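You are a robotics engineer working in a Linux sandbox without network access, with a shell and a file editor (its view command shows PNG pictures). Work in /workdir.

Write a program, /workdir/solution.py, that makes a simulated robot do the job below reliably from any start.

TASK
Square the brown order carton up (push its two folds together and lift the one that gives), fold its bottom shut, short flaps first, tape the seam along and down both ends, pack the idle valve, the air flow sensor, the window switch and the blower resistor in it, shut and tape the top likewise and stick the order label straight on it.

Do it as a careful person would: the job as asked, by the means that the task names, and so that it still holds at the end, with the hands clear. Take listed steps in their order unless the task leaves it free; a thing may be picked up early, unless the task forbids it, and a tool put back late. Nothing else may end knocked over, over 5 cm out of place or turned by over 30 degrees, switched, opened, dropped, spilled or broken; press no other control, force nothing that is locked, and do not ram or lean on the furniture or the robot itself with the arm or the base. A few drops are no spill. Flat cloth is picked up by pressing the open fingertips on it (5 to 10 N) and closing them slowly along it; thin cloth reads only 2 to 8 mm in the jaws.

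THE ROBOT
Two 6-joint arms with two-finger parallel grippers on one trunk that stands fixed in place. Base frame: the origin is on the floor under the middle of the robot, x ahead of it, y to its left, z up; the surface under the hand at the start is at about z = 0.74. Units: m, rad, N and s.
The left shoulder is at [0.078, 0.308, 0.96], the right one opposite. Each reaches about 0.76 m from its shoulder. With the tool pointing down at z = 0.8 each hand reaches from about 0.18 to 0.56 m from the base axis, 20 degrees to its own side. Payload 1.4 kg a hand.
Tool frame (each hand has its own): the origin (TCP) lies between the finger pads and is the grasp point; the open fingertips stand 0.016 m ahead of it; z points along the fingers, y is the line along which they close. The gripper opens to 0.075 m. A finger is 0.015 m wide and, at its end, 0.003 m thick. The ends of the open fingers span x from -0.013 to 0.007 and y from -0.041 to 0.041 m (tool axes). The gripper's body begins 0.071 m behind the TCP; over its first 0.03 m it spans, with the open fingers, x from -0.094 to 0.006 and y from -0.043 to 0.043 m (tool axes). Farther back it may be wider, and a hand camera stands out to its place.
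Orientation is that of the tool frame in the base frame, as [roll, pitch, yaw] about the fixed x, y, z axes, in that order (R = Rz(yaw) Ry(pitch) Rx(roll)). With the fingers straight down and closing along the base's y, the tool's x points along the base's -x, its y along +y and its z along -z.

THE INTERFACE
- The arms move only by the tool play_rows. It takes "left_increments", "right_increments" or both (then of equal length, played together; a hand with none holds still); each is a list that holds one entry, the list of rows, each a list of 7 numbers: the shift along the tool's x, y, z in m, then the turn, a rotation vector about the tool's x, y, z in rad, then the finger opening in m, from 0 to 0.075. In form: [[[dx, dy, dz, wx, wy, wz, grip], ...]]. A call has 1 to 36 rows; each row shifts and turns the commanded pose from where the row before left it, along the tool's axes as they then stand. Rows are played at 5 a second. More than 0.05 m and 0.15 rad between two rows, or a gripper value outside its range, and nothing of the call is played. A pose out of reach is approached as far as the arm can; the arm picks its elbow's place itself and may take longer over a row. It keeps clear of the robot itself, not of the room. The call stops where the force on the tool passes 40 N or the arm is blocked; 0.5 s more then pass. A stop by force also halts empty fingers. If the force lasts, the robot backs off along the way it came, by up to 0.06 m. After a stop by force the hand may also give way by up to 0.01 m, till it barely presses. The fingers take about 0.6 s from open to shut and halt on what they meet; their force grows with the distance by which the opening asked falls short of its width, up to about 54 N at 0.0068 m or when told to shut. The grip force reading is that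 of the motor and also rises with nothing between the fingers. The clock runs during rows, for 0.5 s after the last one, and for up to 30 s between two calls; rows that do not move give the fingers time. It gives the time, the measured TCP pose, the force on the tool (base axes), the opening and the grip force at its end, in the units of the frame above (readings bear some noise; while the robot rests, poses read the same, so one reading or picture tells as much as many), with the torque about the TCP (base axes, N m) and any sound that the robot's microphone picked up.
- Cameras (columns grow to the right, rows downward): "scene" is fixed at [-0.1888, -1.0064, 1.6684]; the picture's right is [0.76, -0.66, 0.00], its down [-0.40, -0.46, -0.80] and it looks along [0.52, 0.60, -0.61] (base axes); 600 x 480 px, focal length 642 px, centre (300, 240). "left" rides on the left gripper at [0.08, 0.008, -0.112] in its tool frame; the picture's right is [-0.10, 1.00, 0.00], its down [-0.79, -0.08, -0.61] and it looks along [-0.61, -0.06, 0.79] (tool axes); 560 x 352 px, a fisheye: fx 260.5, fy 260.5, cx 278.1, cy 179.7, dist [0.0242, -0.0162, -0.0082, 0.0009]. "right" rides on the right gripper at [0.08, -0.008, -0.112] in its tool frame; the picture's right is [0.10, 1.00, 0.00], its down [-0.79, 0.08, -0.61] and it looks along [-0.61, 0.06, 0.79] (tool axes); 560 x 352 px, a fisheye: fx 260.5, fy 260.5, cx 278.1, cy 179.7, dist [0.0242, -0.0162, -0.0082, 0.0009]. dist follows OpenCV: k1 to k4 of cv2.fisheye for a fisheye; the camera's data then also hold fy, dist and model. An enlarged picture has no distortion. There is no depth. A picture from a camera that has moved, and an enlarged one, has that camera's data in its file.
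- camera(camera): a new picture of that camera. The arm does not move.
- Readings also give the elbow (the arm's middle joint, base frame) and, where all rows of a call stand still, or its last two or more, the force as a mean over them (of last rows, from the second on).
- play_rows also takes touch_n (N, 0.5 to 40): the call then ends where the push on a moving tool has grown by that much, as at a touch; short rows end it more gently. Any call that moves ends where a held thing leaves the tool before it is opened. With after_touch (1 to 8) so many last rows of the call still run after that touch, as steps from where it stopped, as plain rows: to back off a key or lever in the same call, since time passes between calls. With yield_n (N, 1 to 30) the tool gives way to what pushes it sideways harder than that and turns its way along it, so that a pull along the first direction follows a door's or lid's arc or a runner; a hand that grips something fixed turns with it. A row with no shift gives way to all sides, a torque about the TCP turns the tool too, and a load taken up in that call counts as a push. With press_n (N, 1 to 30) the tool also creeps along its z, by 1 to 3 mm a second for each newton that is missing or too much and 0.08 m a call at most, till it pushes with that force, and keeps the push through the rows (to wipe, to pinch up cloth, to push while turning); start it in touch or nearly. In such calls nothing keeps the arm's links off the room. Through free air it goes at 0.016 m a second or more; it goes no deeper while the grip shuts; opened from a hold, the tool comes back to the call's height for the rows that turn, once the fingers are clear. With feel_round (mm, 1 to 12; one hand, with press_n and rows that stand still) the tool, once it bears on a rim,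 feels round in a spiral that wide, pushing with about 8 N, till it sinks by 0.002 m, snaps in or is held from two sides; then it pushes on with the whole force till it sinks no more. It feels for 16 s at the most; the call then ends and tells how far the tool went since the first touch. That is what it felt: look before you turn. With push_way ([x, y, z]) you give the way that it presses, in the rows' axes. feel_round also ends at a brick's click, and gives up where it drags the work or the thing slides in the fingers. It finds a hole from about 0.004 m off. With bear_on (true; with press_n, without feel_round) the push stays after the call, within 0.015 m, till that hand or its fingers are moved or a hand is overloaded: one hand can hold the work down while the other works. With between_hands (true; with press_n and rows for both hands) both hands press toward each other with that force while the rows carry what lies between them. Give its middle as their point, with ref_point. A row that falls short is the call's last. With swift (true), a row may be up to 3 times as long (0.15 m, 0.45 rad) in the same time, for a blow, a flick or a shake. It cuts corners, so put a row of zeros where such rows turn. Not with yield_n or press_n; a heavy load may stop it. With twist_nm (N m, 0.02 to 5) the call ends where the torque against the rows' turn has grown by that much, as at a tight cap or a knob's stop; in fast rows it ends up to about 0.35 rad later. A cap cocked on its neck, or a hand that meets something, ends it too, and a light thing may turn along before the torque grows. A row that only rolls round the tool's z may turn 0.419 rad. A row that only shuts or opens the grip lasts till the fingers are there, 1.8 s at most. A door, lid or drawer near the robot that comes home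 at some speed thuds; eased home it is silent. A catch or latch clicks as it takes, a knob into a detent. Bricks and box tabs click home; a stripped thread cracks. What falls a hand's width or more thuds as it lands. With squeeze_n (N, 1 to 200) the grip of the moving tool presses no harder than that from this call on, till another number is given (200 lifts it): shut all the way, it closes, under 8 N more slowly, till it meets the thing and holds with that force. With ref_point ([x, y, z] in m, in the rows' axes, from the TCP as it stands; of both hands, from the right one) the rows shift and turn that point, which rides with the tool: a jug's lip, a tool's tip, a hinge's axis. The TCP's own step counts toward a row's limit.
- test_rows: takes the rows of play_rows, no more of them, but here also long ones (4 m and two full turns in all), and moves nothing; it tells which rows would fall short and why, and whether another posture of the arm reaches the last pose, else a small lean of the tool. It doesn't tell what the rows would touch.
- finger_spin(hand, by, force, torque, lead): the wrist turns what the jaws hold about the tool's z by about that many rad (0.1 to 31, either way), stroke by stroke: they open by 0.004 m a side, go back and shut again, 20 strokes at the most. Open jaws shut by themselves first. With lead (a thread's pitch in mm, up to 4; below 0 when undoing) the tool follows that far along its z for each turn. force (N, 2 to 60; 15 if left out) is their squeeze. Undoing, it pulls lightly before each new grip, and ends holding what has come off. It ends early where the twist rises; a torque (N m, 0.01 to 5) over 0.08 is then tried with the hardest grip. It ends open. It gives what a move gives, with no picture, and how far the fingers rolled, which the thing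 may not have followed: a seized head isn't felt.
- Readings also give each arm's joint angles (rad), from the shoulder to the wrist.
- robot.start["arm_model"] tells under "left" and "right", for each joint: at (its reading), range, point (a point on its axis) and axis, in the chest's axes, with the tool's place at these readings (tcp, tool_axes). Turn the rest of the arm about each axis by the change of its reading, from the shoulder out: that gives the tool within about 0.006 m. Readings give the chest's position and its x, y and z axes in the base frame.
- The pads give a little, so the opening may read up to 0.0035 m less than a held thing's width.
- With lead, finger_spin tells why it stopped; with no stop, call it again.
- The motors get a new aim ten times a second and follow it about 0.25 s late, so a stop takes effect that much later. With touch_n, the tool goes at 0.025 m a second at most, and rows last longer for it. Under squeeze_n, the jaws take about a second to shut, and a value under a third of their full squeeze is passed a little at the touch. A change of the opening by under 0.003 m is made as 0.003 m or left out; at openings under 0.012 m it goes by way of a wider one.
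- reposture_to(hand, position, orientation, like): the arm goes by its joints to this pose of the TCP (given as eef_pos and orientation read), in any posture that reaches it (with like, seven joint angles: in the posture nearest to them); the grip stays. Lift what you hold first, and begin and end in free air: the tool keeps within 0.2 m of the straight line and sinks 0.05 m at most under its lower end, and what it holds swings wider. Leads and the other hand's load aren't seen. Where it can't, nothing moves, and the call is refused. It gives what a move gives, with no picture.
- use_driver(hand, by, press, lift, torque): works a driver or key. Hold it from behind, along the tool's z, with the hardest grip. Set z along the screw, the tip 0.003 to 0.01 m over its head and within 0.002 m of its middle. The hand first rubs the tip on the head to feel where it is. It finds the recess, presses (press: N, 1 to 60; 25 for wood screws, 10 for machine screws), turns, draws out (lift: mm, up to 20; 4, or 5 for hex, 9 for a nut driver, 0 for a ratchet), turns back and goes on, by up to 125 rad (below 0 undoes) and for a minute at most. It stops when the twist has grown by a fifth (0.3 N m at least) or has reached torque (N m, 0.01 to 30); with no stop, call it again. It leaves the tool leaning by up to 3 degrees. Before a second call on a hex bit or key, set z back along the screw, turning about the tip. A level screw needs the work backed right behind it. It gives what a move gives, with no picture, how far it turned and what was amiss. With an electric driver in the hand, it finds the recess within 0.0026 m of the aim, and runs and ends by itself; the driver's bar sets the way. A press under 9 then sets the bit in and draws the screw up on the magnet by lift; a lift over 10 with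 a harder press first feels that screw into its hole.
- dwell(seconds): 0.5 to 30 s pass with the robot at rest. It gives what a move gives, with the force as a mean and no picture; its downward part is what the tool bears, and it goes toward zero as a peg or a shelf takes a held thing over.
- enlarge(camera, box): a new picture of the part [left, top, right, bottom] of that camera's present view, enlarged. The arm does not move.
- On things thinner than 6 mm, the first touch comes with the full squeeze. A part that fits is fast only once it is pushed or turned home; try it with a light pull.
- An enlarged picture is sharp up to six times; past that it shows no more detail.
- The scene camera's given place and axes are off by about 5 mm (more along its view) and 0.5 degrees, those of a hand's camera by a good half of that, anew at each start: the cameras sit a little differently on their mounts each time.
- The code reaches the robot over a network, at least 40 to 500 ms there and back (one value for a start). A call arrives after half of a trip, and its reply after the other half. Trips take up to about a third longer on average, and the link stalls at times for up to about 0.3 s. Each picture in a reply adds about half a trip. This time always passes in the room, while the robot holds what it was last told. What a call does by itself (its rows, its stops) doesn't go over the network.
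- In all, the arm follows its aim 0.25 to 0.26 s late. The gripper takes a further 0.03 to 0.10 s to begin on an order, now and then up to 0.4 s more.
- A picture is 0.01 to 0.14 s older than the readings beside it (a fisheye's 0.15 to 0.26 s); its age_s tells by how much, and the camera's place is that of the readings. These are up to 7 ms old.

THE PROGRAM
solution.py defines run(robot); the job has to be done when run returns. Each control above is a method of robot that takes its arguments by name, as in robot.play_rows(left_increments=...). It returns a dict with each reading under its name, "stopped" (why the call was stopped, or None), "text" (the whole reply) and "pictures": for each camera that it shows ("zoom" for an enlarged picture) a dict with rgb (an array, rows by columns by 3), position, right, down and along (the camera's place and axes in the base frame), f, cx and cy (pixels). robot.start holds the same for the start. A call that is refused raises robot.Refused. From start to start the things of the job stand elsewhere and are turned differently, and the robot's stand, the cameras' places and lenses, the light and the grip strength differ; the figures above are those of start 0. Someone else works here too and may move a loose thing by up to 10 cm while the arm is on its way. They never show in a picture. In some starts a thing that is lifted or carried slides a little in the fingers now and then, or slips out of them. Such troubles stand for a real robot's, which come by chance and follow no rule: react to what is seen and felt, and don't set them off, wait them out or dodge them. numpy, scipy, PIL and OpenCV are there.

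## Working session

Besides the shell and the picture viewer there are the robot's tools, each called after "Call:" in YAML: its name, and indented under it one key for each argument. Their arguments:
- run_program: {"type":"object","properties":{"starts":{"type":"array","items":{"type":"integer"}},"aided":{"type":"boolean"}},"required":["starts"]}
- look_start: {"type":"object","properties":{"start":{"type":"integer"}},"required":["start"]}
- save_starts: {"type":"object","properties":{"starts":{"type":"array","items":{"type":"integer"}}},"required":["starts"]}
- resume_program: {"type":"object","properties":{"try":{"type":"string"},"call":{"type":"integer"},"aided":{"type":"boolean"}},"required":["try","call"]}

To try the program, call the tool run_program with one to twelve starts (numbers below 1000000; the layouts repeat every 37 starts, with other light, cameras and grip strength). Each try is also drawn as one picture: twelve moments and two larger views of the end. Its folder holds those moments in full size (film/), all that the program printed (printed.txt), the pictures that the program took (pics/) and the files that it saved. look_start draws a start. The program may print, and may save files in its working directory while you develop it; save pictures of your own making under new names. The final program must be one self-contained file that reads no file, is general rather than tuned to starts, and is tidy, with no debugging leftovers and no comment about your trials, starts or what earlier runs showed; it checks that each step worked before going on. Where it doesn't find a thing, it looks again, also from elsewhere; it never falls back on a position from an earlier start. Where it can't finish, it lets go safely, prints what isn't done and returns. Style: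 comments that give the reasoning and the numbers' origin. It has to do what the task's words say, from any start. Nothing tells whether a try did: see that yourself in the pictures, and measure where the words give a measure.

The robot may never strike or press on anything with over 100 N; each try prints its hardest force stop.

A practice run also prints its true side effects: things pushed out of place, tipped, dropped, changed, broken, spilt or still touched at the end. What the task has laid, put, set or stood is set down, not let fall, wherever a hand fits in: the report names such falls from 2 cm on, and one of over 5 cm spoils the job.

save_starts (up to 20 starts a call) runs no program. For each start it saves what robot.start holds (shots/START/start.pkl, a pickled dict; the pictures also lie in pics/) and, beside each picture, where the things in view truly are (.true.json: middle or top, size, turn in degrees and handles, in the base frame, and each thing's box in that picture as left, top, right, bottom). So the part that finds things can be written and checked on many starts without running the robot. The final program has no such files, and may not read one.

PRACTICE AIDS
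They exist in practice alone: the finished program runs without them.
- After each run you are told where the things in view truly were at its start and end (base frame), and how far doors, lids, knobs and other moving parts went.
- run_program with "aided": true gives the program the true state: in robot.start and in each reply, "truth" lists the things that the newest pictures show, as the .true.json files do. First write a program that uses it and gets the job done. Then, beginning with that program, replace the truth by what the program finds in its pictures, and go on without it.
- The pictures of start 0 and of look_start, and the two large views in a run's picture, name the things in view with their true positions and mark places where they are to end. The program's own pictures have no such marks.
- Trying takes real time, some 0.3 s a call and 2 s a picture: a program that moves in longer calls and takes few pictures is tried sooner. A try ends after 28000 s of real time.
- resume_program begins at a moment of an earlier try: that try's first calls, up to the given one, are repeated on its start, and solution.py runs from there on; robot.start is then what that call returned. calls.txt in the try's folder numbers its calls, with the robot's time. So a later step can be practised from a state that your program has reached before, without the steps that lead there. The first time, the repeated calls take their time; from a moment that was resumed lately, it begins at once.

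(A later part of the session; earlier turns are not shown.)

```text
truly, parts that move: brown order carton left bottom flap turns from 90 (shut) to 0 (open) degrees: 0 at the start, 0 to 125.1 on the way, 89.7 at the end; brown order carton front bottom flap turns from 90 (shut) to 0 (open) degrees: 0 at the start, -3.6 to 90.6 on the way, 90 at the end; brown order carton left wall turns from 90 (shut) to 0 (open) degrees: 2 at the start, 2 to 135 on the way, 89.6 at the end; brown order carton left top flap turns from 90 (shut) to 0 (open) degrees: 0 at the start, -1.5 to 118.2 on the way, 87.7 at the end; brown order carton front top flap turns from 90 (shut) to 0 (open) degrees: 0 at the start, -1 to 90.6 on the way, 52.5 at the end; brown order carton back bottom flap turns from 90 (shut) to 0 (open) degrees: 0 at the start, -19.4 to 90.3 on the way, 90 at the end; brown order carton back wall turns from 90 (shut) to 0 (open) degrees: 178 at the start, 45 to 178 on the way, 90.4 at the end; brown order carton right bottom flap turns from 90 (shut) to 0 (open) degrees: -0 at the start, -1.1 to 157.3 on the way, 89.7 at the end
FAILED step 9 the tape gun is not in sight

start 50: the program ran to its end; ended at 1609 s after 718 calls; force stops 0; side effects: none; picture: runs/082_start50/film.png
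truly, at the start (base frame, m): brown order carton middle [0.537, -0.162, 0.744], turned -110.0 degrees; idle valve middle [0.489, 0.065, 0.76], turned -88.0 degrees; brown order carton inside top [0.495, -0.147, 0.831], turned -110.0 degrees; air flow sensor middle [0.387, 0.046, 0.755], turned -154.0 degrees; window switch middle [0.405, 0.131, 0.758], turned 2.0 degrees; blower resistor middle [0.454, 0.225, 0.757], turned -27.0 degrees; order label middle [0.649, 0.154, 0.817], turned -90.0 degrees; brown order carton back bottom flap middle [0.39, -0.289, 0.754], turned to 0.0 degrees (shut 90.0, open 0.0); brown order carton right bottom flap middle [0.382, -0.323, 0.747], turned to -0.0 degrees (shut 90.0, open 0.0); brown order carton front bottom flap middle [0.449, -0.13, 0.744], turned to 0.0 degrees (shut 90.0, open 0.0); brown order carton back wall middle [0.478, -0.322, 0.754], turned to 178.0 degrees (shut 90.0, open 0.0); brown order carton left bottom flap middle [0.465, -0.098, 0.751], turned to 0.0 degrees (shut 90.0, open 0.0); brown order carton left wall middle [0.549, -0.129, 0.751], turned to 2.0 degrees (shut 90.0, open 0.0); brown order carton back top flap middle [0.566, -0.354, 0.754], turned to 0.0 degrees (shut 90.0, open 0.0); brown order carton front top flap middle [0.625, -0.195, 0.744], turned to 0.0 degrees (shut 90.0, open 0.0); brown order carton left top flap middle [0.634, -0.16, 0.751], turned to 0.0 degrees (shut 90.0, open 0.0)
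truly, at the end (base frame, m): brown order carton middle [0.437, -0.237, 0.795], turned 135.0 degrees; order label middle [0.471, -0.2, 0.847], turned -136.0 degrees; brown order carton front top flap middle [0.467, -0.207, 0.845], turned to 90.3 degrees (shut 90.0, open 0.0)
truly, parts that move: brown order carton back bottom flap turns from 90 (shut) to 0 (open) degrees: 0 at the start, -8.9 to 90.4 on the way, 90 at the end; brown order carton right bottom flap turns from 90 (shut) to 0 (open) degrees: -0 at the start, -0 to 115.9 on the way, 89.7 at the end; brown order carton front bottom flap turns from 90 (shut) to 0 (open) degrees: 0 at the start, 0 to 90.3 on the way, 90 at the end; brown order carton back wall turns from 90 (shut) to 0 (open) degrees: 178 at the start, 45 to 178 on the way, 91.1 at the end; brown order carton left bottom flap turns from 90 (shut) to 0 (open) degrees: 0 at the start, -1.2 to 156.8 on the way, 89.7 at the end; brown order carton left wall turns from 90 (shut) to 0 (open) degrees: 2 at the start, 2 to 135 on the way, 88.9 at the end; brown order carton back top flap turns from 90 (shut) to 0 (open) degrees: 0 at the start, -1.2 to 90.3 on the way, 90.2 at the end; brown order carton front top flap turns from 90 (shut) to 0 (open) degrees: 0 at the start, -3.2 to 90.3 on the way, 90.3 at the end
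DONE 13

start 53: the program ran to its end; ended at 1307 s after 608 calls; force stops 0; side effects: none; picture: runs/082_start53/film.png
truly, at the start (base frame, m): brown order carton middle [0.387, -0.341, 0.739], turned -78.0 degrees; idle valve middle [0.437, 0.013, 0.756], turned -79.0 degrees; brown order carton inside top [0.344, -0.35, 0.826], turned -78.0 degrees; air flow sensor middle [0.565, -0.149, 0.751], turned 157.0 degrees; window switch middle [0.388, -0.113, 0.753], turned -176.0 degrees; blower resistor middle [0.615, -0.049, 0.753], turned -12.0 degrees; order label middle [0.696, -0.187, 0.813], turned -105.0 degrees; brown order carton left bottom flap middle [0.292, -0.326, 0.746], turned to 0.0 degrees (shut 90.0, open 0.0); brown order carton left wall middle [0.38, -0.306, 0.746], turned to 2.0 degrees (shut 90.0, open 0.0); brown order carton front bottom flap middle [0.296, -0.361, 0.739], turned to 0.0 degrees (shut 90.0, open 0.0); brown order carton left top flap middle [0.468, -0.287, 0.746], turned to 0.0 degrees (shut 90.0, open 0.0); brown order carton front top flap middle [0.479, -0.32, 0.739], turned to 0.0 degrees (shut 90.0, open 0.0); brown order carton back bottom flap middle [0.332, -0.527, 0.749], turned to 0.0 degrees (shut 90.0, open 0.0); brown order carton back wall middle [0.424, -0.507, 0.749], turned to 178.0 degrees (shut 90.0, open 0.0); brown order carton back top flap middle [0.515, -0.486, 0.749], turned to 0.0 degrees (shut 90.0, open 0.0)
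truly, at the end (base frame, m): brown order carton middle [0.451, -0.321, 0.913], turned -94.0 degrees; idle valve middle [0.437, 0.013, 0.756], turned -79.0 degrees; air flow sensor middle [0.565, -0.149, 0.751], turned 157.0 degrees; window switch middle [0.406, -0.503, 0.753], turned -141.0 degrees; blower resistor middle [0.615, -0.049, 0.753], turned -12.0 degrees; order label middle [0.696, -0.187, 0.813], turned -105.0 degrees; brown order carton front top flap middle [0.358, -0.315, 0.913], turned to 0.5 degrees (shut 90.0, open 0.0); brown order carton right top flap middle [0.354, -0.44, 0.826], turned to -0.6 degrees (shut 90.0, open 0.0); brown order carton right wall middle [0.444, -0.445, 0.826], turned to 87.9 degrees (shut 90.0, open 0.0); brown order carton front bottom flap middle [0.502, -0.324, 0.87], turned to 89.9 degrees (shut 90.0, open 0.0); brown order carton right bottom flap middle [0.492, -0.405, 0.825], turned to 90.9 degrees (shut 90.0, open 0.0); brown order carton left top flap middle [0.369, -0.196, 0.826], turned to 0.1 degrees (shut 90.0, open 0.0); brown order carton back top flap middle [0.357, -0.321, 0.74], turned to 0.8 degrees (shut 90.0, open 0.0); brown order carton left wall middle [0.459, -0.202, 0.826], turned to 87.9 degrees (shut 90.0, open 0.0)
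truly, parts that move: brown order carton left bottom flap turns from 90 (shut) to 0 (open) degrees: 0 at the start, -1.2 to 119.6 on the way, 89.9 at the end; brown order carton left wall turns from 90 (shut) to 0 (open) degrees: 2 at the start, 2 to 135 on the way, 87.9 at the end; brown order carton front bottom flap turns from 90 (shut) to 0 (open) degrees: 0 at the start, -3.8 to 90.5 on the way, 89.9 at the end; brown order carton left top flap turns from 90 (shut) to 0 (open) degrees: 0 at the start, 0 to 0.1 on the way, 0.1 at the end; brown order carton front top flap turns from 90 (shut) to 0 (open) degrees: 0 at the start, -0.3 to 10.9 on the way, 0.5 at the end; brown order carton back bottom flap turns from 90 (shut) to 0 (open) degrees: 0 at the start, -22.4 to 90.3 on the way, 89.9 at the end; brown order carton back wall turns from 90 (shut) to 0 (open) degrees: 178 at the start, 45 to 178 on the way, 92.1 at the end; brown order carton back top flap turns from 90 (shut) to 0 (open) degrees: 0 at the start, -2.5 to 3.8 on the way, 0.8 at the end
FAILED step 6 the carton cannot be turned over

start 60: the program ran to its end; ended at 1635 s after 768 calls; force stops 0; side effects: wj air sensor on the floor; picture: runs/082_start60/film.png
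truly, at the start (base frame, m): brown order carton middle [0.437, -0.13, 0.752], turned 2.0 degrees; idle valve middle [0.369, 0.198, 0.768], turned 168.0 degrees; brown order carton inside top [0.438, -0.175, 0.838], turned 2.0 degrees; air flow sensor middle [0.323, 0.104, 0.763], turned -137.0 degrees; window switch middle [0.492, 0.129, 0.765], turned -70.0 degrees; blower resistor middle [0.48, 0.248, 0.765], turned -179.0 degrees; order label middle [0.602, 0.204, 0.825], turned -74.0 degrees; brown order carton left wall middle [0.402, -0.131, 0.759], turned to 2.0 degrees (shut 90.0, open 0.0); brown order carton left top flap middle [0.399, -0.041, 0.759], turned to 0.0 degrees (shut 90.0, open 0.0); brown order carton left bottom flap middle [0.405, -0.221, 0.759], turned to 0.0 degrees (shut 90.0, open 0.0); brown order carton front top flap middle [0.434, -0.036, 0.752], turned to 0.0 degrees (shut 90.0, open 0.0); brown order carton front bottom flap middle [0.44, -0.224, 0.752], turned to 0.0 degrees (shut 90.0, open 0.0); brown order carton back wall middle [0.607, -0.124, 0.761], turned to 178.0 degrees (shut 90.0, open 0.0); brown order carton back top flap middle [0.603, -0.03, 0.761], turned to 0.0 degrees (shut 90.0, open 0.0); brown order carton back bottom flap middle [0.61, -0.218, 0.761], turned to 0.0 degrees (shut 90.0, open 0.0)
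truly, at the end (base frame, m): brown order carton middle [0.487, -0.192, 0.925], turned -47.0 degrees; idle valve middle [0.36, 0.257, 0.768], turned 117.0 degrees; air flow sensor middle [0.148, 0.423, 0.023], turned -93.0 degrees; window switch middle [0.503, 0.134, 0.765], turned -52.0 degrees; blower resistor middle [0.48, 0.248, 0.765], turned -179.0 degrees; order label middle [0.602, 0.204, 0.825], turned -74.0 degrees; brown order carton front top flap middle [0.418, -0.256, 0.925], turned to 0.8 degrees (shut 90.0, open 0.0); brown order carton right top flap middle [0.505, -0.345, 0.839], turned to 0.1 degrees (shut 90.0, open 0.0); brown order carton left top flap middle [0.34, -0.166, 0.838], turned to 0.1 degrees (shut 90.0, open 0.0)
truly, parts that move: brown order carton left wall turns from 90 (shut) to 0 (open) degrees: 2 at the start, 2 to 135 on the way, 87.7 at the end; brown order carton left top flap turns from 90 (shut) to 0 (open) degrees: 0 at the start, 0 to 0.9 on the way, 0.1 at the end; brown order carton left bottom flap turns from 90 (shut) to 0 (open) degrees: 0 at the start, 0 to 118.7 on the way, 89.7 at the end; brown order carton front top flap turns from 90 (shut) to 0 (open) degrees: 0 at the start, -0.3 to 3.8 on the way, 0.8 at the end; brown order carton front bottom flap turns from 90 (shut) to 0 (open) degrees: 0 at the start, -1.9 to 90.3 on the way, 87 at the end; brown order carton back wall turns from 90 (shut) to 0 (open) degrees: 178 at the start, 45 to 178 on the way, 92.3 at the end; brown order carton back top flap turns from 90 (shut) to 0 (open) degrees: 0 at the start, -2.9 to 5 on the way, 0.5 at the end; brown order carton back bottom flap turns from 90 (shut) to 0 (open) degrees: 0 at the start, -9.5 to 90.3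 on the way, 86.5 at the end
FAILED step 6 the right arm cannot reach

start 62: the program ran to its end; ended at 1262 s after 603 calls; force stops 0; side effects: none; picture: runs/082_start62/film.png
truly, at the start (base frame, m): brown order carton middle [0.544, -0.265, 0.747], turned -124.0 degrees; idle valve middle [0.526, -0.046, 0.764], turned -144.0 degrees; brown order carton inside top [0.507, -0.24, 0.834], turned -124.0 degrees; air flow sensor middle [0.716, 0.11, 0.759], turned 92.0 degrees; window switch middle [0.496, 0.15, 0.761], turned -44.0 degrees; blower resistor middle [0.538, 0.05, 0.761], turned -13.0 degrees; order label middle [0.742, -0.047, 0.821], turned -129.0 degrees; brown order carton back bottom flap middle [0.371, -0.353, 0.757], turned to 0.0 degrees (shut 90.0, open 0.0); brown order carton right bottom flap middle [0.355, -0.385, 0.75], turned to -0.0 degrees (shut 90.0, open 0.0); brown order carton front bottom flap middle [0.466, -0.212, 0.747], turned to 0.0 degrees (shut 90.0, open 0.0); brown order carton left bottom flap middle [0.489, -0.185, 0.754], turned to 0.0 degrees (shut 90.0, open 0.0); brown order carton back wall middle [0.449, -0.406, 0.757], turned to 178.0 degrees (shut 90.0, open 0.0); brown order carton left wall middle [0.563, -0.236, 0.754], turned to 2.0 degrees (shut 90.0, open 0.0); brown order carton back top flap middle [0.527, -0.458, 0.757], turned to 0.0 degrees (shut 90.0, open 0.0); brown order carton front top flap middle [0.621, -0.317, 0.747], turned to 0.0 degrees (shut 90.0, open 0.0); brown order carton left top flap middle [0.638, -0.286, 0.754], turned to 0.0 degrees (shut 90.0, open 0.0)
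truly, at the end (base frame, m): brown order carton middle [0.477, -0.173, 0.869], turned 6.0 degrees; idle valve middle [0.412, 0.051, 0.764], turned 42.0 degrees; brown order carton inside top [0.568, -0.208, 0.872], turned 6.0 degrees; air flow sensor middle [0.716, 0.11, 0.759], turned 92.0 degrees; window switch middle [0.496, 0.15, 0.761], turned -44.0 degrees; blower resistor middle [0.537, 0.053, 0.761], turned -9.0 degrees; order label middle [0.742, -0.047, 0.821], turned -129.0 degrees; brown order carton left bottom flap middle [0.565, -0.211, 0.948], turned to 89.8 degrees (shut 90.0, open 0.0); brown order carton left wall middle [0.56, -0.164, 0.991], turned to 88.4 degrees (shut 90.0, open 0.0); brown order carton front bottom flap middle [0.525, -0.218, 0.87], turned to 90.1 degrees (shut 90.0, open 0.0)
truly, parts that move: brown order carton back bottom flap turns from 90 (shut) to 0 (open) degrees: 0 at the start, -6.5 to 90.3 on the way, 90.1 at the end; brown order carton right bottom flap turns from 90 (shut) to 0 (open) degrees: -0 at the start, -1.1 to 156.9 on the way, 89.8 at the end; brown order carton front bottom flap turns from 90 (shut) to 0 (open) degrees: 0 at the start, -3.2 to 90.3 on the way, 90.1 at the end; brown order carton left bottom flap turns from 90 (shut) to 0 (open) degrees: 0 at the start, 0 to 118.9 on the way, 89.8 at the end; brown order carton back wall turns from 90 (shut) to 0 (open) degrees: 178 at the start, 45 to 178 on the way, 91.6 at the end; brown order carton left wall turns from 90 (shut) to 0 (open) degrees: 2 at the start, 2 to 135 on the way, 88.4 at the end; brown order carton back top flap turns from 90 (shut) to 0 (open) degrees: 0 at the start, -2.9 to 7 on the way, -1.4 at the end; brown order carton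 front top flap turns from 90 (shut) to 0 (open) degrees: 0 at the start, -1 to 2.9 on the way, -0 at the end
FAILED step 6 the carton does not stand as it should

start 64: the program ran to its end; ended at 1548 s after 710 calls; force stops 0; side effects: none; picture: runs/082_start64/film.png
truly, at the start (base frame, m): brown order carton middle [0.388, 0.017, 0.732], turned -74.0 degrees; idle valve middle [0.5, 0.39, 0.749], turned -130.0 degrees; brown order carton inside top [0.345, 0.005, 0.819], turned -74.0 degrees; air flow sensor middle [0.36, 0.38, 0.744], turned 38.0 degrees; window switch middle [0.505, 0.233, 0.746], turned 109.0 degrees; blower resistor middle [0.677, 0.101, 0.746], turned -153.0 degrees; order label middle [0.629, 0.211, 0.806], turned -85.0 degrees; brown order carton left bottom flap middle [0.291, 0.025, 0.739], turned to 0.0 degrees (shut 90.0, open 0.0); brown order carton front bottom flap middle [0.298, -0.009, 0.732], turned to 0.0 degrees (shut 90.0, open 0.0); brown order carton left wall middle [0.378, 0.051, 0.739], turned to 2.0 degrees (shut 90.0, open 0.0); brown order carton back bottom flap middle [0.346, -0.172, 0.742], turned to 0.0 degrees (shut 90.0, open 0.0); brown order carton back wall middle [0.436, -0.146, 0.742], turned to 178.0 degrees (shut 90.0, open 0.0); brown order carton right bottom flap middle [0.359, -0.205, 0.735], turned to -0.0 degrees (shut 90.0, open 0.0); brown order carton left top flap middle [0.464, 0.076, 0.739], turned to 0.0 degrees (shut 90.0, open 0.0); brown order carton front top flap middle [0.478, 0.044, 0.732], turned to 0.0 degrees (shut 90.0, open 0.0); brown order carton back top flap middle [0.526, -0.119, 0.742], turned to 0.0 degrees (shut 90.0, open 0.0)
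truly, at the end (base frame, m): brown order carton middle [0.539, -0.066, 0.783], turned -42.0 degrees; order label middle [0.629, 0.211, 0.806], turned -85.0 degrees
truly, parts that move: brown order carton left bottom flap turns from 90 (shut) to 0 (open) degrees: 0 at the start, 0 to 120.5 on the way, 89.7 at the end; brown order carton front bottom flap turns from 90 (shut) to 0 (open) degrees: 0 at the start, -5.5 to 90.3 on the way, 90 at the end; brown order carton left wall turns from 90 (shut) to 0 (open) degrees: 2 at the start, 2 to 135 on the way, 89.1 at the end; brown order carton back bottom flap turns from 90 (shut) to 0 (open) degrees: 0 at the start, -19.6 to 90.3 on the way, 90 at the end; brown order carton back wall turns from 90 (shut) to 0 (open) degrees: 178 at the start, 45 to 178 on the way, 90.9 at the end; brown order carton right bottom flap turns from 90 (shut) to 0 (open) degrees: -0 at the start, -1.3 to 155.7 on the way, 89.7 at the end; brown order carton left top flap turns from 90 (shut) to 0 (open) degrees: 0 at the start, -1.5 to 122.1 on the way, 90 at the end; brown order carton front top flap turns from 90 (shut) to 0 (open) degrees: 0 at the start, -2.6 to 90.3 on the way, 90.3 at the end
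FAILED step 10 the tape gun is not in sight

start 66: the program ran to its end; ended at 634 s after 258 calls; force stops 1, the hardest at 40 N; side effects: wj carton front bottom is still touched; picture: runs/082_start66/film.png
truly, at the start (base frame, m): brown order carton middle [0.499, -0.179, 0.734], turned -76.0 degrees; idle valve middle [0.757, -0.128, 0.75], turned 103.0 degrees; brown order carton inside top [0.456, -0.189, 0.821], turned -76.0 degrees; air flow sensor middle [0.597, 0.058, 0.745], turned 2.0 degrees; window switch middle [0.475, 0.014, 0.748], turned -21.0 degrees; blower resistor middle [0.468, 0.131, 0.747], turned -107.0 degrees; order label middle [0.759, 0.041, 0.808], turned -128.0 degrees; brown order carton left bottom flap middle [0.404, -0.165, 0.741], turned to 0.0 degrees (shut 90.0, open 0.0); brown order carton front bottom flap middle [0.408, -0.201, 0.734], turned to 0.0 degrees (shut 90.0, open 0.0); brown order carton left wall middle [0.491, -0.144, 0.741], turned to 2.0 degrees (shut 90.0, open 0.0); brown order carton back bottom flap middle [0.448, -0.366, 0.744], turned to 0.0 degrees (shut 90.0, open 0.0); brown order carton left top flap middle [0.578, -0.123, 0.741], turned to 0.0 degrees (shut 90.0, open 0.0); brown order carton back wall middle [0.539, -0.344, 0.744], turned to 178.0 degrees (shut 90.0, open 0.0); brown order carton front top flap middle [0.59, -0.157, 0.734], turned to 0.0 degrees (shut 90.0, open 0.0); brown order carton back top flap middle [0.63, -0.322, 0.744], turned to 0.0 degrees (shut 90.0, open 0.0)
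truly, at the end (base frame, m): brown order carton middle [0.199, -0.106, 0.735], turned -90.0 degrees; idle valve middle [0.757, -0.128, 0.75], turned 103.0 degrees; air flow sensor middle [0.597, 0.058, 0.745], turned 2.0 degrees; window switch middle [0.531, 0.04, 0.748], turned -57.0 degrees; blower resistor middle [0.468, 0.131, 0.747], turned -107.0 degrees; order label middle [0.759, 0.041, 0.808], turned -128.0 degrees; brown order carton right wall middle [0.258, -0.22, 0.813], turned to 89.8 degrees (shut 90.0, open 0.0); brown order carton right bottom flap middle [0.224, -0.174, 0.839], turned to 91.7 degrees (shut 90.0, open 0.0); brown order carton back bottom flap middle [0.236, -0.089, 0.891], turned to 50.1 degrees (shut 90.0, open 0.0); brown order carton right top flap middle [0.324, -0.227, 0.752], turned to 0.3 degrees (shut 90.0, open 0.0); brown order carton back wall middle [0.316, -0.092, 0.862], turned to 90.2 degrees (shut 90.0, open 0.0)
truly, parts that move: brown order carton left bottom flap turns from 90 (shut) to 0 (open) degrees: 0 at the start, 0 to 119.5 on the way, 87.2 at the end; brown order carton front bottom flap turns from 90 (shut) to 0 (open) degrees: 0 at the start, -1.5 to 90.3 on the way, 47.8 at the end; brown order carton left wall turns from 90 (shut) to 0 (open) degrees: 2 at the start, 2 to 135 on the way, 89.8 at the end; brown order carton back bottom flap turns from 90 (shut) to 0 (open) degrees: 0 at the start, -8.5 to 90.3 on the way, 50.1 at the end; brown order carton left top flap turns from 90 (shut) to 0 (open) degrees: 0 at the start, -0.1 to 0 on the way, 0 at the end; brown order carton back wall turns from 90 (shut) to 0 (open) degrees: 178 at the start, 45 to 178 on the way, 90.2 at the end; brown order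 carton front top flap turns from 90 (shut) to 0 (open) degrees: 0 at the start, -2.8 to 2 on the way, 1.1 at the end; brown order carton back top flap turns from 90 (shut) to 0 (open) degrees: 0 at the start, -2.4 to 13.7 on the way, -0.9 at the end
FAILED step 5 the carton does not stand as it should

start 81: the program ran to its end; ended at 243 s after 105 calls; force stops 4, the hardest at 118 N; side effects: none; picture: runs/082_start81/film.png
truly, at the start (base frame, m): brown order carton middle [0.531, -0.285, 0.739], turned -94.0 degrees; idle valve middle [0.547, 0.054, 0.755], turned 69.0 degrees; brown order carton inside top [0.487, -0.282, 0.825], turned -94.0 degrees; air flow sensor middle [0.49, -0.086, 0.75], turned -179.0 degrees; window switch middle [0.432, 0.034, 0.752], turned 156.0 degrees; blower resistor middle [0.586, -0.106, 0.752], turned -73.0 degrees; order label middle [0.75, -0.051, 0.812], turned -101.0 degrees; brown order carton left bottom flap middle [0.444, -0.243, 0.746], turned to 0.0 degrees (shut 90.0, open 0.0); brown order carton front bottom flap middle [0.438, -0.278, 0.739], turned to 0.0 degrees (shut 90.0, open 0.0); brown order carton left wall middle [0.534, -0.25, 0.746], turned to 2.0 degrees (shut 90.0, open 0.0); brown order carton back bottom flap middle [0.425, -0.447, 0.749], turned to 0.0 degrees (shut 90.0, open 0.0); brown order carton right bottom flap middle [0.427, -0.483, 0.742], turned to -0.0 degrees (shut 90.0, open 0.0); brown order carton back wall middle [0.519, -0.454, 0.749], turned to 178.0 degrees (shut 90.0, open 0.0); brown order carton left top flap middle [0.624, -0.256, 0.746], turned to 0.0 degrees (shut 90.0, open 0.0); brown order carton front top flap middle [0.625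, -0.292, 0.739], turned to 0.0 degrees (shut 90.0, open 0.0); brown order carton right wall middle [0.516, -0.49, 0.742], turned to 2.0 degrees (shut 90.0, open 0.0)
truly, at the end (base frame, m): brown order carton middle [0.531, -0.285, 0.739], turned -94.0 degrees; idle valve middle [0.547, 0.054, 0.755], turned 69.0 degrees; brown order carton inside top [0.487, -0.282, 0.825], turned -94.0 degrees; air flow sensor middle [0.49, -0.086, 0.75], turned -179.0 degrees; window switch middle [0.432, 0.034, 0.752], turned 156.0 degrees; blower resistor middle [0.586, -0.106, 0.752], turned -73.0 degrees; order label middle [0.75, -0.051, 0.812], turned -101.0 degrees; brown order carton back bottom flap middle [0.425, -0.447, 0.749], turned to 0.0 degrees (shut 90.0, open 0.0); brown order carton right bottom flap middle [0.427, -0.483, 0.742], turned to -0.0 degrees (shut 90.0, open 0.0)
truly, parts that move: brown order carton left bottom flap turns from 90 (shut) to 0 (open) degrees: 0 at the start, 0 to 0 on the way, 0 at the end; brown order carton front bottom flap turns from 90 (shut) to 0 (open) degrees: 0 at the start, 0 to 0 on the way, 0 at the end; brown order carton left wall turns from 90 (shut) to 0 (open) degrees: 2 at the start, 2 to 2 on the way, 2 at the end; brown order carton back bottom flap turns from 90 (shut) to 0 (open) degrees: 0 at the start, 0 to 0 on the way, 0 at the end; brown order carton right bottom flap turns from 90 (shut) to 0 (open) degrees: -0 at the start, -0 to -0 on the way, -0 at the end; brown order carton back wall turns from 90 (shut) to 0 (open) degrees: 178 at the start, 178 to 178 on the way, 178 at the end; brown order carton left top flap turns from 90 (shut) to 0 (open) degrees: 0 at the start, 0 to 0 on the way,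 0 at the end; brown order carton front top flap turns from 90 (shut) to 0 (open) degrees: 0 at the start, 0 to 0 on the way, 0 at the end
FAILED step 1 stopped in row 9 (right hand): the force on the tool passed its limit at 85 N (the readings are from after the stop); the commanded pose is now the measured one

start 83: the program ran to its end; ended at 1599 s after 685 calls; force stops 0; side effects: none; picture: runs/082_start83/film.png
truly, at the start (base frame, m): idle valve middle [0.454, 0.135, 0.762], turned -101.0 degrees; brown order carton inside top [0.495, -0.045, 0.833], turned -119.0 degrees; air flow sensor middle [0.344, 0.07, 0.757], turned -163.0 degrees; window switch middle [0.444, 0.298, 0.76], turned -78.0 degrees; blower resistor middle [0.337, 0.301, 0.759], turned 7.0 degrees; order label middle [0.582, 0.2, 0.819], turned -95.0 degrees; brown order carton back bottom flap middle [0.37, -0.17, 0.756], turned to 0.0 degrees (shut 90.0, open 0.0); brown order carton right bottom flap middle [0.356, -0.203, 0.749], turned to -0.0 degrees (shut 90.0, open 0.0); brown order carton front bottom flap middle [0.452, -0.022, 0.746], turned to 0.0 degrees (shut 90.0, open 0.0); brown order carton left bottom flap middle [0.472, 0.007, 0.753], turned to 0.0 degrees (shut 90.0, open 0.0); brown order carton back wall middle [0.452, -0.216, 0.756], turned to 178.0 degrees (shut 90.0, open 0.0); brown order carton right wall middle [0.435, -0.247, 0.749], turned to 2.0 degrees (shut 90.0, open 0.0); brown order carton left wall middle [0.551, -0.036, 0.753], turned to 2.0 degrees (shut 90.0, open 0.0); label feeder middle [0.608, 0.197, 0.782], turned -95.0 degrees; brown order carton back top flap middle [0.534, -0.261, 0.756], turned to 0.0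 degrees (shut 90.0, open 0.0); brown order carton right top flap middle [0.514, -0.29, 0.749], turned to -0.0 degrees (shut 90.0, open 0.0)
truly, at the end (base frame, m): brown order carton middle [0.536, -0.097, 0.796], turned -46.0 degrees; order label middle [0.452, -0.185, 0.849], turned -138.0 degrees; brown order carton back top flap middle [0.444, -0.19, 0.847], turned to 90.2 degrees (shut 90.0, open 0.0); brown order carton back wall middle [0.414, -0.22, 0.797], turned to 91.0 degrees (shut 90.0, open 0.0)
truly, parts that move: brown order carton back bottom flap turns from 90 (shut) to 0 (open) degrees: 0 at the start, -6.1 to 90.3 on the way, 90 at the end; brown order carton right bottom flap turns from 90 (shut) to 0 (open) degrees: -0 at the start, -1.2 to 156.3 on the way, 89.7 at the end; brown order carton front bottom flap turns from 90 (shut) to 0 (open) degrees: 0 at the start, -4.7 to 90.4 on the way, 90 at the end; brown order carton left bottom flap turns from 90 (shut) to 0 (open) degrees: 0 at the start, 0 to 116.7 on the way, 89.7 at the end; brown order carton back wall turns from 90 (shut) to 0 (open) degrees: 178 at the start, 45 to 178 on the way, 91 at the end; brown order carton right wall turns from 90 (shut) to 0 (open) degrees: 2 at the start, 2 to 135 on the way, 89 at the end; brown order carton left wall turns from 90 (shut) to 0 (open) degrees: 2 at the start, 2 to 135 on the way, 89 at the end; brown order carton back top flap turns from 90 (shut) to 0 (open) degrees: 0 at the start, -3.4 to 90.3 on the way, 90.2 at the end
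DONE 13
```

```bash
cd /workdir; cut -c1-330 tmp/dry2.txt; for s in 37 81; do echo "#### $s"; grep -v "^    \|^  File\|^Trace" runs/082_start$s/log.txt | cut -c1-190 | tail -32; done
```

```text
1: DRAG2:6, SHOVE13, MISSED(left arm cannot reach in worker>one>let_go) => ok (sim 1346 cpu 57)
2: SHOVE13 => ok (sim 1252 cpu 143)
6: SHOVE13 => ok (sim 1311 cpu 108)
8: DRAG2:6, SHOVE13 => ok (sim 1275 cpu 78)
9: DRAG2:6, SHOVE13 => ok (sim 1274 cpu 90)
11: SHOVE13, SHOVE13 => ok (sim 1309 cpu 109)
12: DRAG2:6, squeezR 4.0, SHOVE13, lay_reL 6.1, squeezR 3.9 => ok (sim 1302 cpu 78)
13: DRAG2:6, SHOVE13, MISSED(left arm cannot reach in worker>one>let_go) => ok (sim 1319 cpu 67)
14: SHOVE13, SHOVE13, SHOVE13, SHOVE13, MISSED(left arm cannot reach in stick_label>lay_label), MISSED(left arm cannot reach in stick_label>lay_label), MISSED(left arm cannot reach in stick_label>lay_label), MISSED(left arm cannot reach in stick_label>lay_label) => FAILED the left arm cannot reach in persist>stick_label>lay_labe
15: DRAG2:6, SHOVE13 => ok (sim 1354 cpu 69)
17: DRAG2:6, squeezR 3.9, SHOVE13 => ok (sim 1284 cpu 72)
18: SHOVE13, SHOVE13, lay_reL 4.7, lay_reL 6.0 => ok (sim 1309 cpu 109)
19: DRAG2:6, SHOVE13, SHOVE13, MISSED(left arm cannot reach in worker>one>let_go) => ok (sim 1293 cpu 75)
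20: SHOVE13, SHOVE13, lay_reL 4.6 => ok (sim 1274 cpu 66)
21: SHOVE13, SHOVE13, stowR 4.4 => ok (sim 1277 cpu 86)
22: SHOVE13 => ok (sim 1193 cpu 67)
24: squeezR 3.9, SHOVE13, SHOVE13, lay_reL 5.6 => ok (sim 1238 cpu 65)
26: DRAG2:6, SHOVE13 => ok (sim 1211 cpu 76)
28: SHOVE13, SHOVE13 => ok (sim 1297 cpu 77)
30: DRAG2:6, squeezR 4.5, SHOVE13, stowR 3.9, squeezR 4.1 => ok (sim 1279 cpu 61)
34: workplR 4.7, lay_reR 4.0, SHOVE13, SHOVE13, stowR 4.4 => ok (sim 1262 cpu 69)
36: DRAG2:6, SHOVE13, SHOVE13, SHOVE13 => ok (sim 1296 cpu 77)
#### 37
== 0 finding the things [0] t=0
  gun match 0.97 [ 0.561 -0.59   0.756] [19. 15. -7.] 3.0
  parts [29] 0.553 0.184 y7 m0.91 | 0.582 -0.044 y61 m0.84 | 0.628 0.131 y-87 m0.86 | 0.447 0.041 y-41 m0.62
SAVED found after call 29 t=50
== 1 making room [29] t=50
  gun match 0.97 [ 0.558 -0.591  0.756] [16. 14. -7.] 2.9
lay_gun_ready right[2.52] [(5, 14, 110)]
shift_gun right[0.21] [(33, 33, -40)]
  handle 0.51 1325.1456
   r down 0.0218 err [ 1. -2.  8.] [-0. -0. -2.]
<run_path>.Failed: the tape gun is not in sight

   t=140.4 
#### 81
== 0 finding the things [0] t=0
  gun match 0.95 [ 0.633 -0.684  0.76 ]
  parts [29] 0.433 0.038 y-23 m0.84 | 0.556 0.058 y77 m0.79 | 0.585 -0.104 y-72 m0.71 | 0.495 -0.082 y0 m0.66
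SAVED found after call 29 t=55
== 1 making room [29] t=55
  gun match 0.92 [ 0.631 -0.687  0.76 ] [ 5.  5. -6.] 2.0
  draw in: 8.8 to 1.4, reach 0.4 [-0.1  0.   0. ]
drag right[   0.43 1100.  ] [(55, -4, -27), (45, -2, -28), (35, 0, -31)]
   >> [44] stopped in row 8 (right hand): the force on the tool passed its limit at 101 N (the readings are from after the stop); the commanded pose is now the measured one
MISSED stopped in row 8 (right hand): the force on the tool passed its limit at 101 N (the readings are from after the stop); the commanded pose is now the measured one
  gun match 0.96 [ 0.631 -0.685  0.76 ] [ 5.  7. -6.] 2.3
  draw in: 8.8 to 1.4, reach 0.4 [-0.1  0.   0. ]
drag right[   0.43 1100.  ] [(55, -4, -27), (45, -2, -28), (35, 0, -31)]
   >> [62] stopped in row 9 (right hand): the force on the tool passed its limit at 118 N (the readings are from after the stop); the commanded pose is now the measured one
MISSED stopped in row 9 (right hand): the force on the tool passed its limit at 118 N (the readings are from after the stop); the commanded pose is now the measured one
  gun match 0.96 [ 0.632 -0.685  0.76 ] [ 6.  7. -6.] 1.9
  draw in: 8.7 to 1.3, reach 0.4 [-0.1  0.   0. ]
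drag right[   0.43 1100.  ] [(55, -4, -27), (45, -2, -28), (35, 0, -31)]
   >> [79] stopped in row 9 (right hand): the force on the tool passed its limit at 118 N (the readings are from after the stop); the commanded pose is now the measured one
MISSED stopped in row 9 (right hand): the force on the tool passed its limit at 118 N (the readings are from after the stop); the commanded pose is now the measured one
   >> [81] left hand out of reach, approached as far as the arm can: row 7 (row 7: joint 4 at its end (1 is at the shoulder); short by 0.007 m and 0.0 rad)
  gun match 0.97 [ 0.632 -0.685  0.76 ] [ 6.  7. -6.] 2.4
  draw in: 8.8 to 1.3, reach 0.4 [-0.1  0.   0. ]
drag right[   0.43 1100.  ] [(55, -4, -27), (45, -2, -28), (35, 0, -31)]
   >> [96] stopped in row 9 (right hand): the force on the tool passed its limit at 85 N (the readings are from after the stop); the commanded pose is now the measured one
<run_path>.Missed: stopped in row 9 (right hand): the force on the tool passed its limit at 85 N (the readings are from after the stop); the commanded pose is now the measured one

   >> [98] left hand out of reach, approached as far as the arm can: row 7 (row 7: joint 4 at its end (1 is at the shoulder); short by 0.011 m and 0.017 rad)
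   t=241.8 
```

```bash
cd /workdir && sed -n 34,47p runs/082_start81/calls.txt | cut -c1-260; ls runs/082_start81 runs/082_start81/film | head -60; cat dev/dbg.py | head -70
```

```text
34 79.3 s play_rows
35 80.6 s dwell
36 81.0 s camera
37 86.0 s play_rows
38 91.7 s play_rows
39 92.9 s play_rows
40 94.2 s play_rows
41 95.7 s play_rows
42 97.3 s play_rows
43 99.3 s play_rows
44 101.8 s play_rows
45 103.6 s play_rows
46 106.1 s play_rows
47 107.7 s play_rows
runs/082_start81:
calls.txt
film
film.png
found.pkl
log.txt
pics
printed.txt
seen0036.jpg
seen0056.jpg
seen0074.jpg
seen0091.jpg
solution.py

runs/082_start81/film:
00_0s.png
01_20s.png
02_40s.png
03_70s.png
04_86s.png
05_97s.png
06_118s.png
07_137s.png
08_163s.png
09_194s.png
10_220s.png
11_243s.png
import pickle, time
np.set_printoptions(precision=4, suppress=True, linewidth=200)
TRUTH = {}
Arm.force=property(lambda self:np.array(self.readings[self.side + "_ft_force"]))
_call0 = Arms.call
NCALL = [0]
def _take(r):
    for t in r.get('truth', []): TRUTH[t['name'].replace('brown order carton ', '')] = t
def _call(self, control, **a):
    r = _call0(self, control, **a); NCALL[0] += 1
    _take(r)
    if control in ('play_rows', 'dwell'):
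        for l in r['text'].split('\n'):
            if l.strip() and not l.startswith(('clock', 'left_', 'right_', 'chest', 'left joints', 'right joints', 'truth', 'stops so far')): print('   >> [%d]' % NCALL[0], l[:200])
    return r
Arms.call = _call
_init0 = Arms.__init__
def _init(self, robot):
    _take(robot.start)
    if 'left_eef_pos' not in robot.start: robot.start.update(robot.dwell(seconds=.5)); NCALL[0] += 1
    _init0(self, robot)
Arms.__init__ = _init
def rep(g, h, tag=''):
    a = g.arm[h]; m = a.tool; c = a.aim
    print(tag, h, 'err', ((at(m, a.push_at) - at(c, a.push_at)) @ (g.carton.frame[:3,:3] if hasattr(g,'carton') else np.eye(3)) * 1000).round(), 'F', a.force, 'gap', a.gap)
def cam(g, c): return g.call('camera', camera=c)['pictures'][c]
def fproj(p, P):
    d = np.asarray(P) - p['position']; x, y, z = d @ p['right'], d @ p['down'], d @ p['along']
    if p.get('model') != 'fisheye': return np.stack([x / z * p['f'] + p['cx'], y / z * p['f'] + p['cy']], -1)
    r = np.hypot(x, y) + 1e-12; t = np.arctan2(r, z); k = p['dist']
    t = t * (1 + k[0] * t**2 + k[1] * t**4 + k[2] * t**6 + k[3] * t**8)
    return np.stack([x / r * t * p['f'] + p['cx'], y / r * t * p['fy'] + p['cy']], -1)
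_SC = []
def zoomat(g, P, w=150):
    if not _SC: _SC.append(cam(g, 'scene'))
    c = np.clip(fproj(_SC[0], P), [w / 2, w * .4], [600 - w / 2, 480 - w * .4])
    return g.call('enlarge', camera='scene', box=[int(b) for b in (c[0] - w / 2, c[1] - w * .4, c[0] + w / 2, c[1] + w * .4)])['pictures']['zoom']
def hzoom(g, h, P, w=200):
    c = np.clip(fproj(cam(g, h), P), [w / 2, w * .4], [560 - w / 2, 352 - w * .4])
    return g.call('enlarge', camera=h, box=[int(b) for b in (c[0] - w / 2, c[1] - w * .4, c[0] + w / 2, c[1] + w * .4)])['pictures']['zoom']
def angles(g, c='scene'):
    TRUTH.clear(); cam(g, c)
    short = lambda k: ''.join(w[0] for w in k.split())
    t = TRUTH.get('inside', {})
    print('   t=%.1f' % g.readings['clock'], ' '.join('%s=%.0f' % (short(k), t['now']) for k, t in sorted(TRUTH.items(), key=lambda x: x[0].split()[::-1]) if 'now' in t and abs(t['now'])>2.5 and 'wall' not in k), t.get('top'), t.get('yaw'))
class _P(pickle.Pickler):
    def persistent_id(self, o):
        if isinstance(o, type) and o.__module__ == Arms.__module__: return o.__name__
class _U(pickle.Unpickler):
    def persistent_load(self, n): return globals()[n]
def save(g, name='state', **extra):
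    import os
    if os.path.exists(name + '.pkl'): name += '_%d' % NCALL[0]
    _P(open(name + '.pkl', 'wb')).dump(({k: v for k, v in g.__dict__.items() if k not in ('robot', 'patches')}, extra, NCALL[0])); print('SAVED', name, 'after call', NCALL[0], 't=%.0f' % g.readings['clock'])
def load(g, run, name='state'):
    d, extra, n = _U(open('/workdir/runs/%s/%s.pkl' % (run, name), 'rb')).load()
    if hasattr(g, 'readings') and not globals().get('DRY'): d.pop('readings')
    g.__dict__.update(d); NCALL[0] += n
    for a in g.arm.values(): a.readings = g.readings
    return extra
def box_true(g,guess=None):
    """box frame from the truth of whatever is in view: origin mid walls, x along, z bottom->top"""
    TRUTH.clear()
    for c in ('scene','left','right'): cam(g,c)
    short = lambda k: ''.join(w[0] for w in k.split())
    print('   t=%.1f' % g.readings['clock'], ' '.join('%s=%.0f' % (short(k), t['now']) for k, t in sorted(TRUTH.items(), key=lambda x: x[0].split()[::-1]) if 'now' in t and abs(t['now'])>2.5 and k not in ('back wall','right wall')),end='')
    return box_of(TRUTH)
def box_of(TRUTH,show=1):
    M={'left wall':None}
    A=[];B=[]
```

View /workdir/runs/082_start81/film.png

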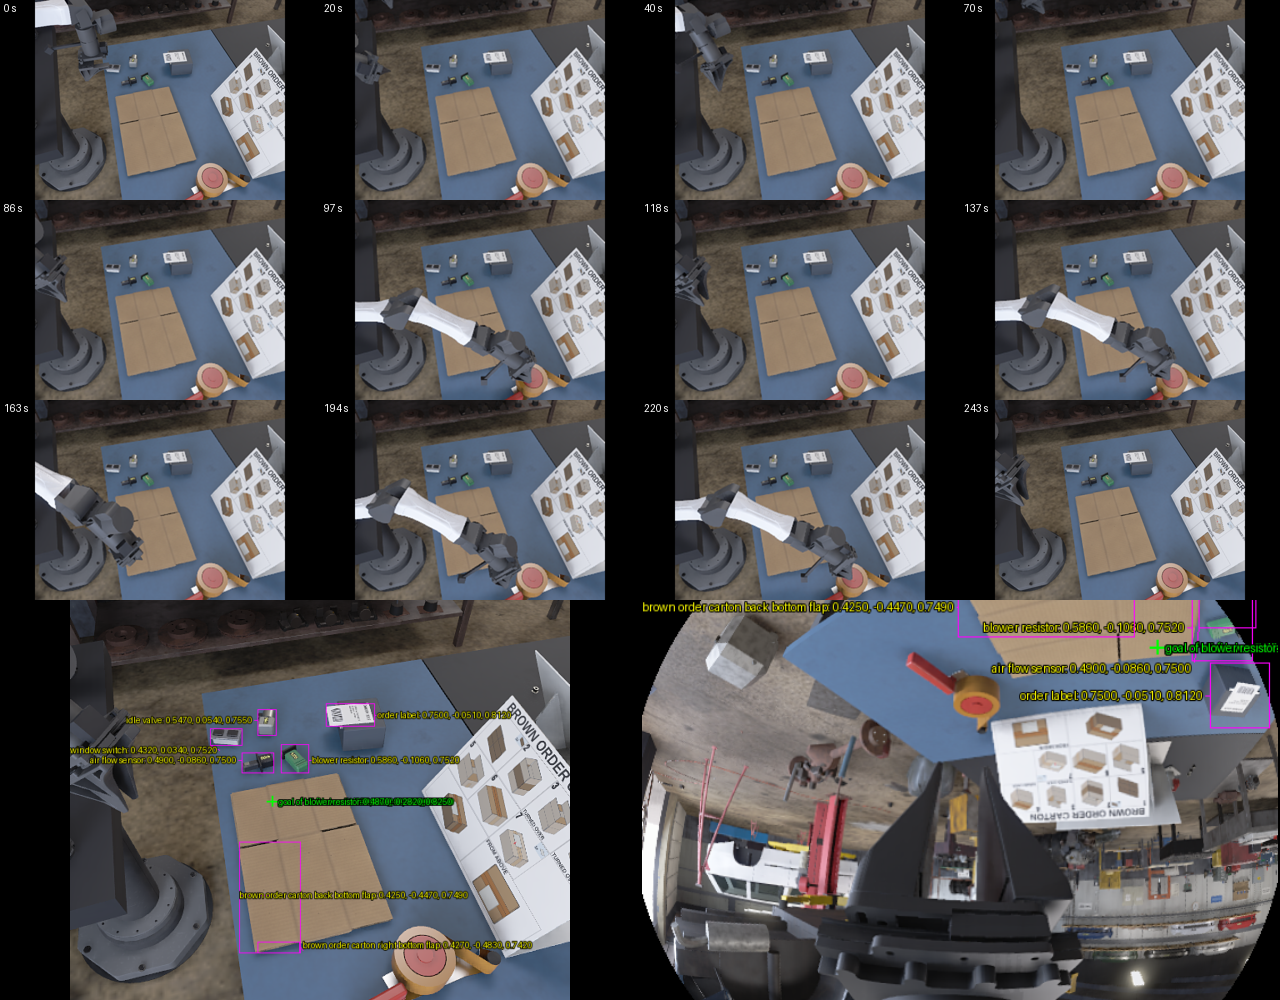

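```bash
cd /workdir && ls -d runs/081* runs/080*; for d in runs/081*; do echo $d; grep -v "^    \|^  File\|^Trace" $d/log.txt | grep -i "gun\|drag\| on \|there" | cut -c1-170 | head -9; done 2>&1 | head -70; cat dev/x_fold.py | head -40
```

```text
runs/080_start40
runs/081_start10
runs/081_start29
runs/081_start4
runs/081_start10
  gun match 0.98 [ 0.652 -0.622  0.764] [-16. -13.  -4.] 0.5
drag left[0.23] [(40, 3, 42), (35, 2, 42), (30, 2, 42), (30, 1, 43)]
drag right[0.03] [(15, -1, -41), (10, -1, -41), (5, 0, -41), (0, 0, -40)]
   l on err [-1.  2. -2.] [-1.  1. 11.]
   r on err [ 0. -1. -1.] [ 2. -1.  9.]
   l there err [-3. -5.  0.] [ 4. -8.  4.]
   r there err [28. -3.  3.] [ 8. -2.  3.]
drag left[0.03] [(15, 1, 41), (10, 1, 41), (5, 0, 41), (0, 0, 41)]
   l on err [-3.  2.  7.] [ 0. -1. 12.]
runs/081_start29
  gun match 0.97 [ 0.581 -0.703  0.76 ] [-23. -33. -10.] -1.4
drag left[0.23] [(40, -3, -42), (35, -2, -42), (30, -2, -42), (25, -1, -43)]
drag right[0.03] [(15, 1, 27), (10, 1, 27), (5, 0, 27), (0, 0, 27)]
   l on err [ 2. -1.  9.] [-5.  6. 10.]
   r on err [-4.  1. -0.] [ 0. -1. 11.]
   l there err [ 19. -10.  11.] [-3.  4.  6.]
   r there err [37. -9.  2.] [ 6. -0. 10.]
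drag right[0.87] [(60, 3, 43), (55, 3, 43), (50, 3, 43), (45, 2, 43)]
   r on err [ 1. -2.  1.] [-5. -0.  7.]
runs/081_start4
  gun match 0.95 [ 0.399 -0.789  0.762]
drag left[4.44] [(60, 3, 43), (60, 3, 43), (60, 3, 43), (55, 3, 43)]
drag right[0] [(0, 0, 38), (0, 0, 40), (0, 0, 41), (0, 0, 42)]
   l on err [-1. -0. -4.] [ 0. -1.  7.]
   r on err [-2. -1. -1.] [-2. -1. 11.]
   l there err [-9. -2. -7.] [-4.  8.  8.]
   r there err [-17.  -3.   1.] [-8.  0.  8.]
drag right[0.23] [(40, 2, 42), (35, 2, 42), (30, 2, 42), (25, 2, 42)]
   r on err [-2.  3.  1.] [-1. -2. 11.]
import sys
DRY='dry' in sys.argv[0]
def say(*a,**k): print(*a,file=sys.stderr if DRY else sys.stdout,**k)
def show(side,way,w,tag=''):
    say(tag,[tuple(int(v) for v in np.degrees([np.pi-q[1:4].sum(),q[4],q[5]]).round()) for q in inverse(side,np.array(way))[0]])
def why(g,side,way,boxes,opening=None):
    out=[]
    for k,T in enumerate(way):
        q,room=inverse(side,T); c,r=body_balls(side,q,g.arm[side].grip if opening is None else opening,g.arm[side].load)
        bx=boxes[k] if isinstance(boxes[0],list) else boxes
        D=np.array([b.distance(c)-r for b in bx]+[g.gaps(side,q,[],opening)[1]])[:,2:]; i,j=np.unravel_index(D.argmin(),D.shape)
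        out.append('room %.2f box%d ball%d %.0f'%(room,i,j+2,1000*D.min()))
    say(' | '.join(out))
def note(g,side,way,costs): show(side,way,0,sys._getframe(1).f_code.co_name+' '+side+str(np.round(costs,2)))
TRACE=True
def trace(g,side,tag,short=0):
    if TRACE:
        a=g.arm[side]; print('  ',side[0],tag,'err',((at(a.tool,a.push_at)-at(a.aim,a.push_at))*1000).round(),a.force.round(),end=''); None if short else angles(g) if TRACE>1 else print()
def truth_line():
    short = lambda k: ''.join(w[0] for w in k.split())
    return ' '.join('%s=%.0f' % (short(k), t['now']) for k, t in sorted(TRUTH.items(), key=lambda x: x[0].split()[::-1]) if 'now' in t and abs(t['now'])>2.5 and k not in ('back wall','right wall') and not ('bottom' in k and abs(t['now']-90)<1.5))
def seen(g,views,c,match):
    B=box_of(TRUTH,0)
    print('  seen [%d] t=%.0f match %.3f'%(NCALL[0],g.readings['clock'],match),c.middle.round(3),'yaw %.1f shear %.1f'%(heading(c.frame[:3,0]),c.shear),'moved',((c.middle-g.carton.middle)*1000).round()[:2],'| true',truth_line(),*([] if B is None else [((c.middle-B[:3,3])*1000).round(),wrap(heading(c.frame[:3,0])-heading(B[:3,0]),180).round(1)])); TRUTH.clear()
    cv2.imwrite('seen%04d.jpg'%NCALL[0],np.hstack([overlay(v,c.boxes(),1) for v in views]))
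def seen_gun(g,views,match):
    t=TRUTH.get('red tape gun'); print('  gun match %.2f'%match,g.gun[:3,3].round(3),*([((g.gun[:3,3]-t['centre'])*1000).round(),round(wrap(heading(g.gun[:3,0])-t['yaw']),1)] if t else []))
    if len(views)<5: cv2.imwrite('seen%04d.jpg'%NCALL[0],np.hstack([overlay(v,[at(g.gun,s) for s in GUN_SHAPE],1) for v in views]))
def gun_error(g):
    if DRY or not g.carton: return
    a=g.arm[RIGHT]; G=a.tool@inv(g.gun_hold); TRUTH.clear(); TRACE>1 and cam(g,'scene'); t=TRUTH.get('red tape gun'); C=g.carton.frame
    print('  [%d] gap %.4f roller'%(NCALL[0],a.gap),(at(inv(C)@G,ROLLER)*1000).round(),'F',(a.force@C[:3,:3]).round(),'gun-true',((G[:3,3]-t['centre'])*1000).round() if t else None,truth_line(),end=''); box_of(TRUTH) is None and print()
    TRACE>1 and zoomat(g,at(G,ROLLER),150)

NAMES=('idle valve','air flow sensor','window switch','blower resistor')
def seen_parts(g,views,found):
    print('  parts [%d]'%NCALL[0],' | '.join('%.3f %.3f y%d m%.2f'%(*p[:2,3],wrap(heading(p[:3,0]),180),m) for p,m in found))
    if len(views)<5: cv2.imwrite('part%04d.jpg'%NCALL[0],np.hstack([overlay(v,[part_box(p,PART) for p,m in found],1) for v in views]))
def parts_true(g):
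    if DRY: return
```

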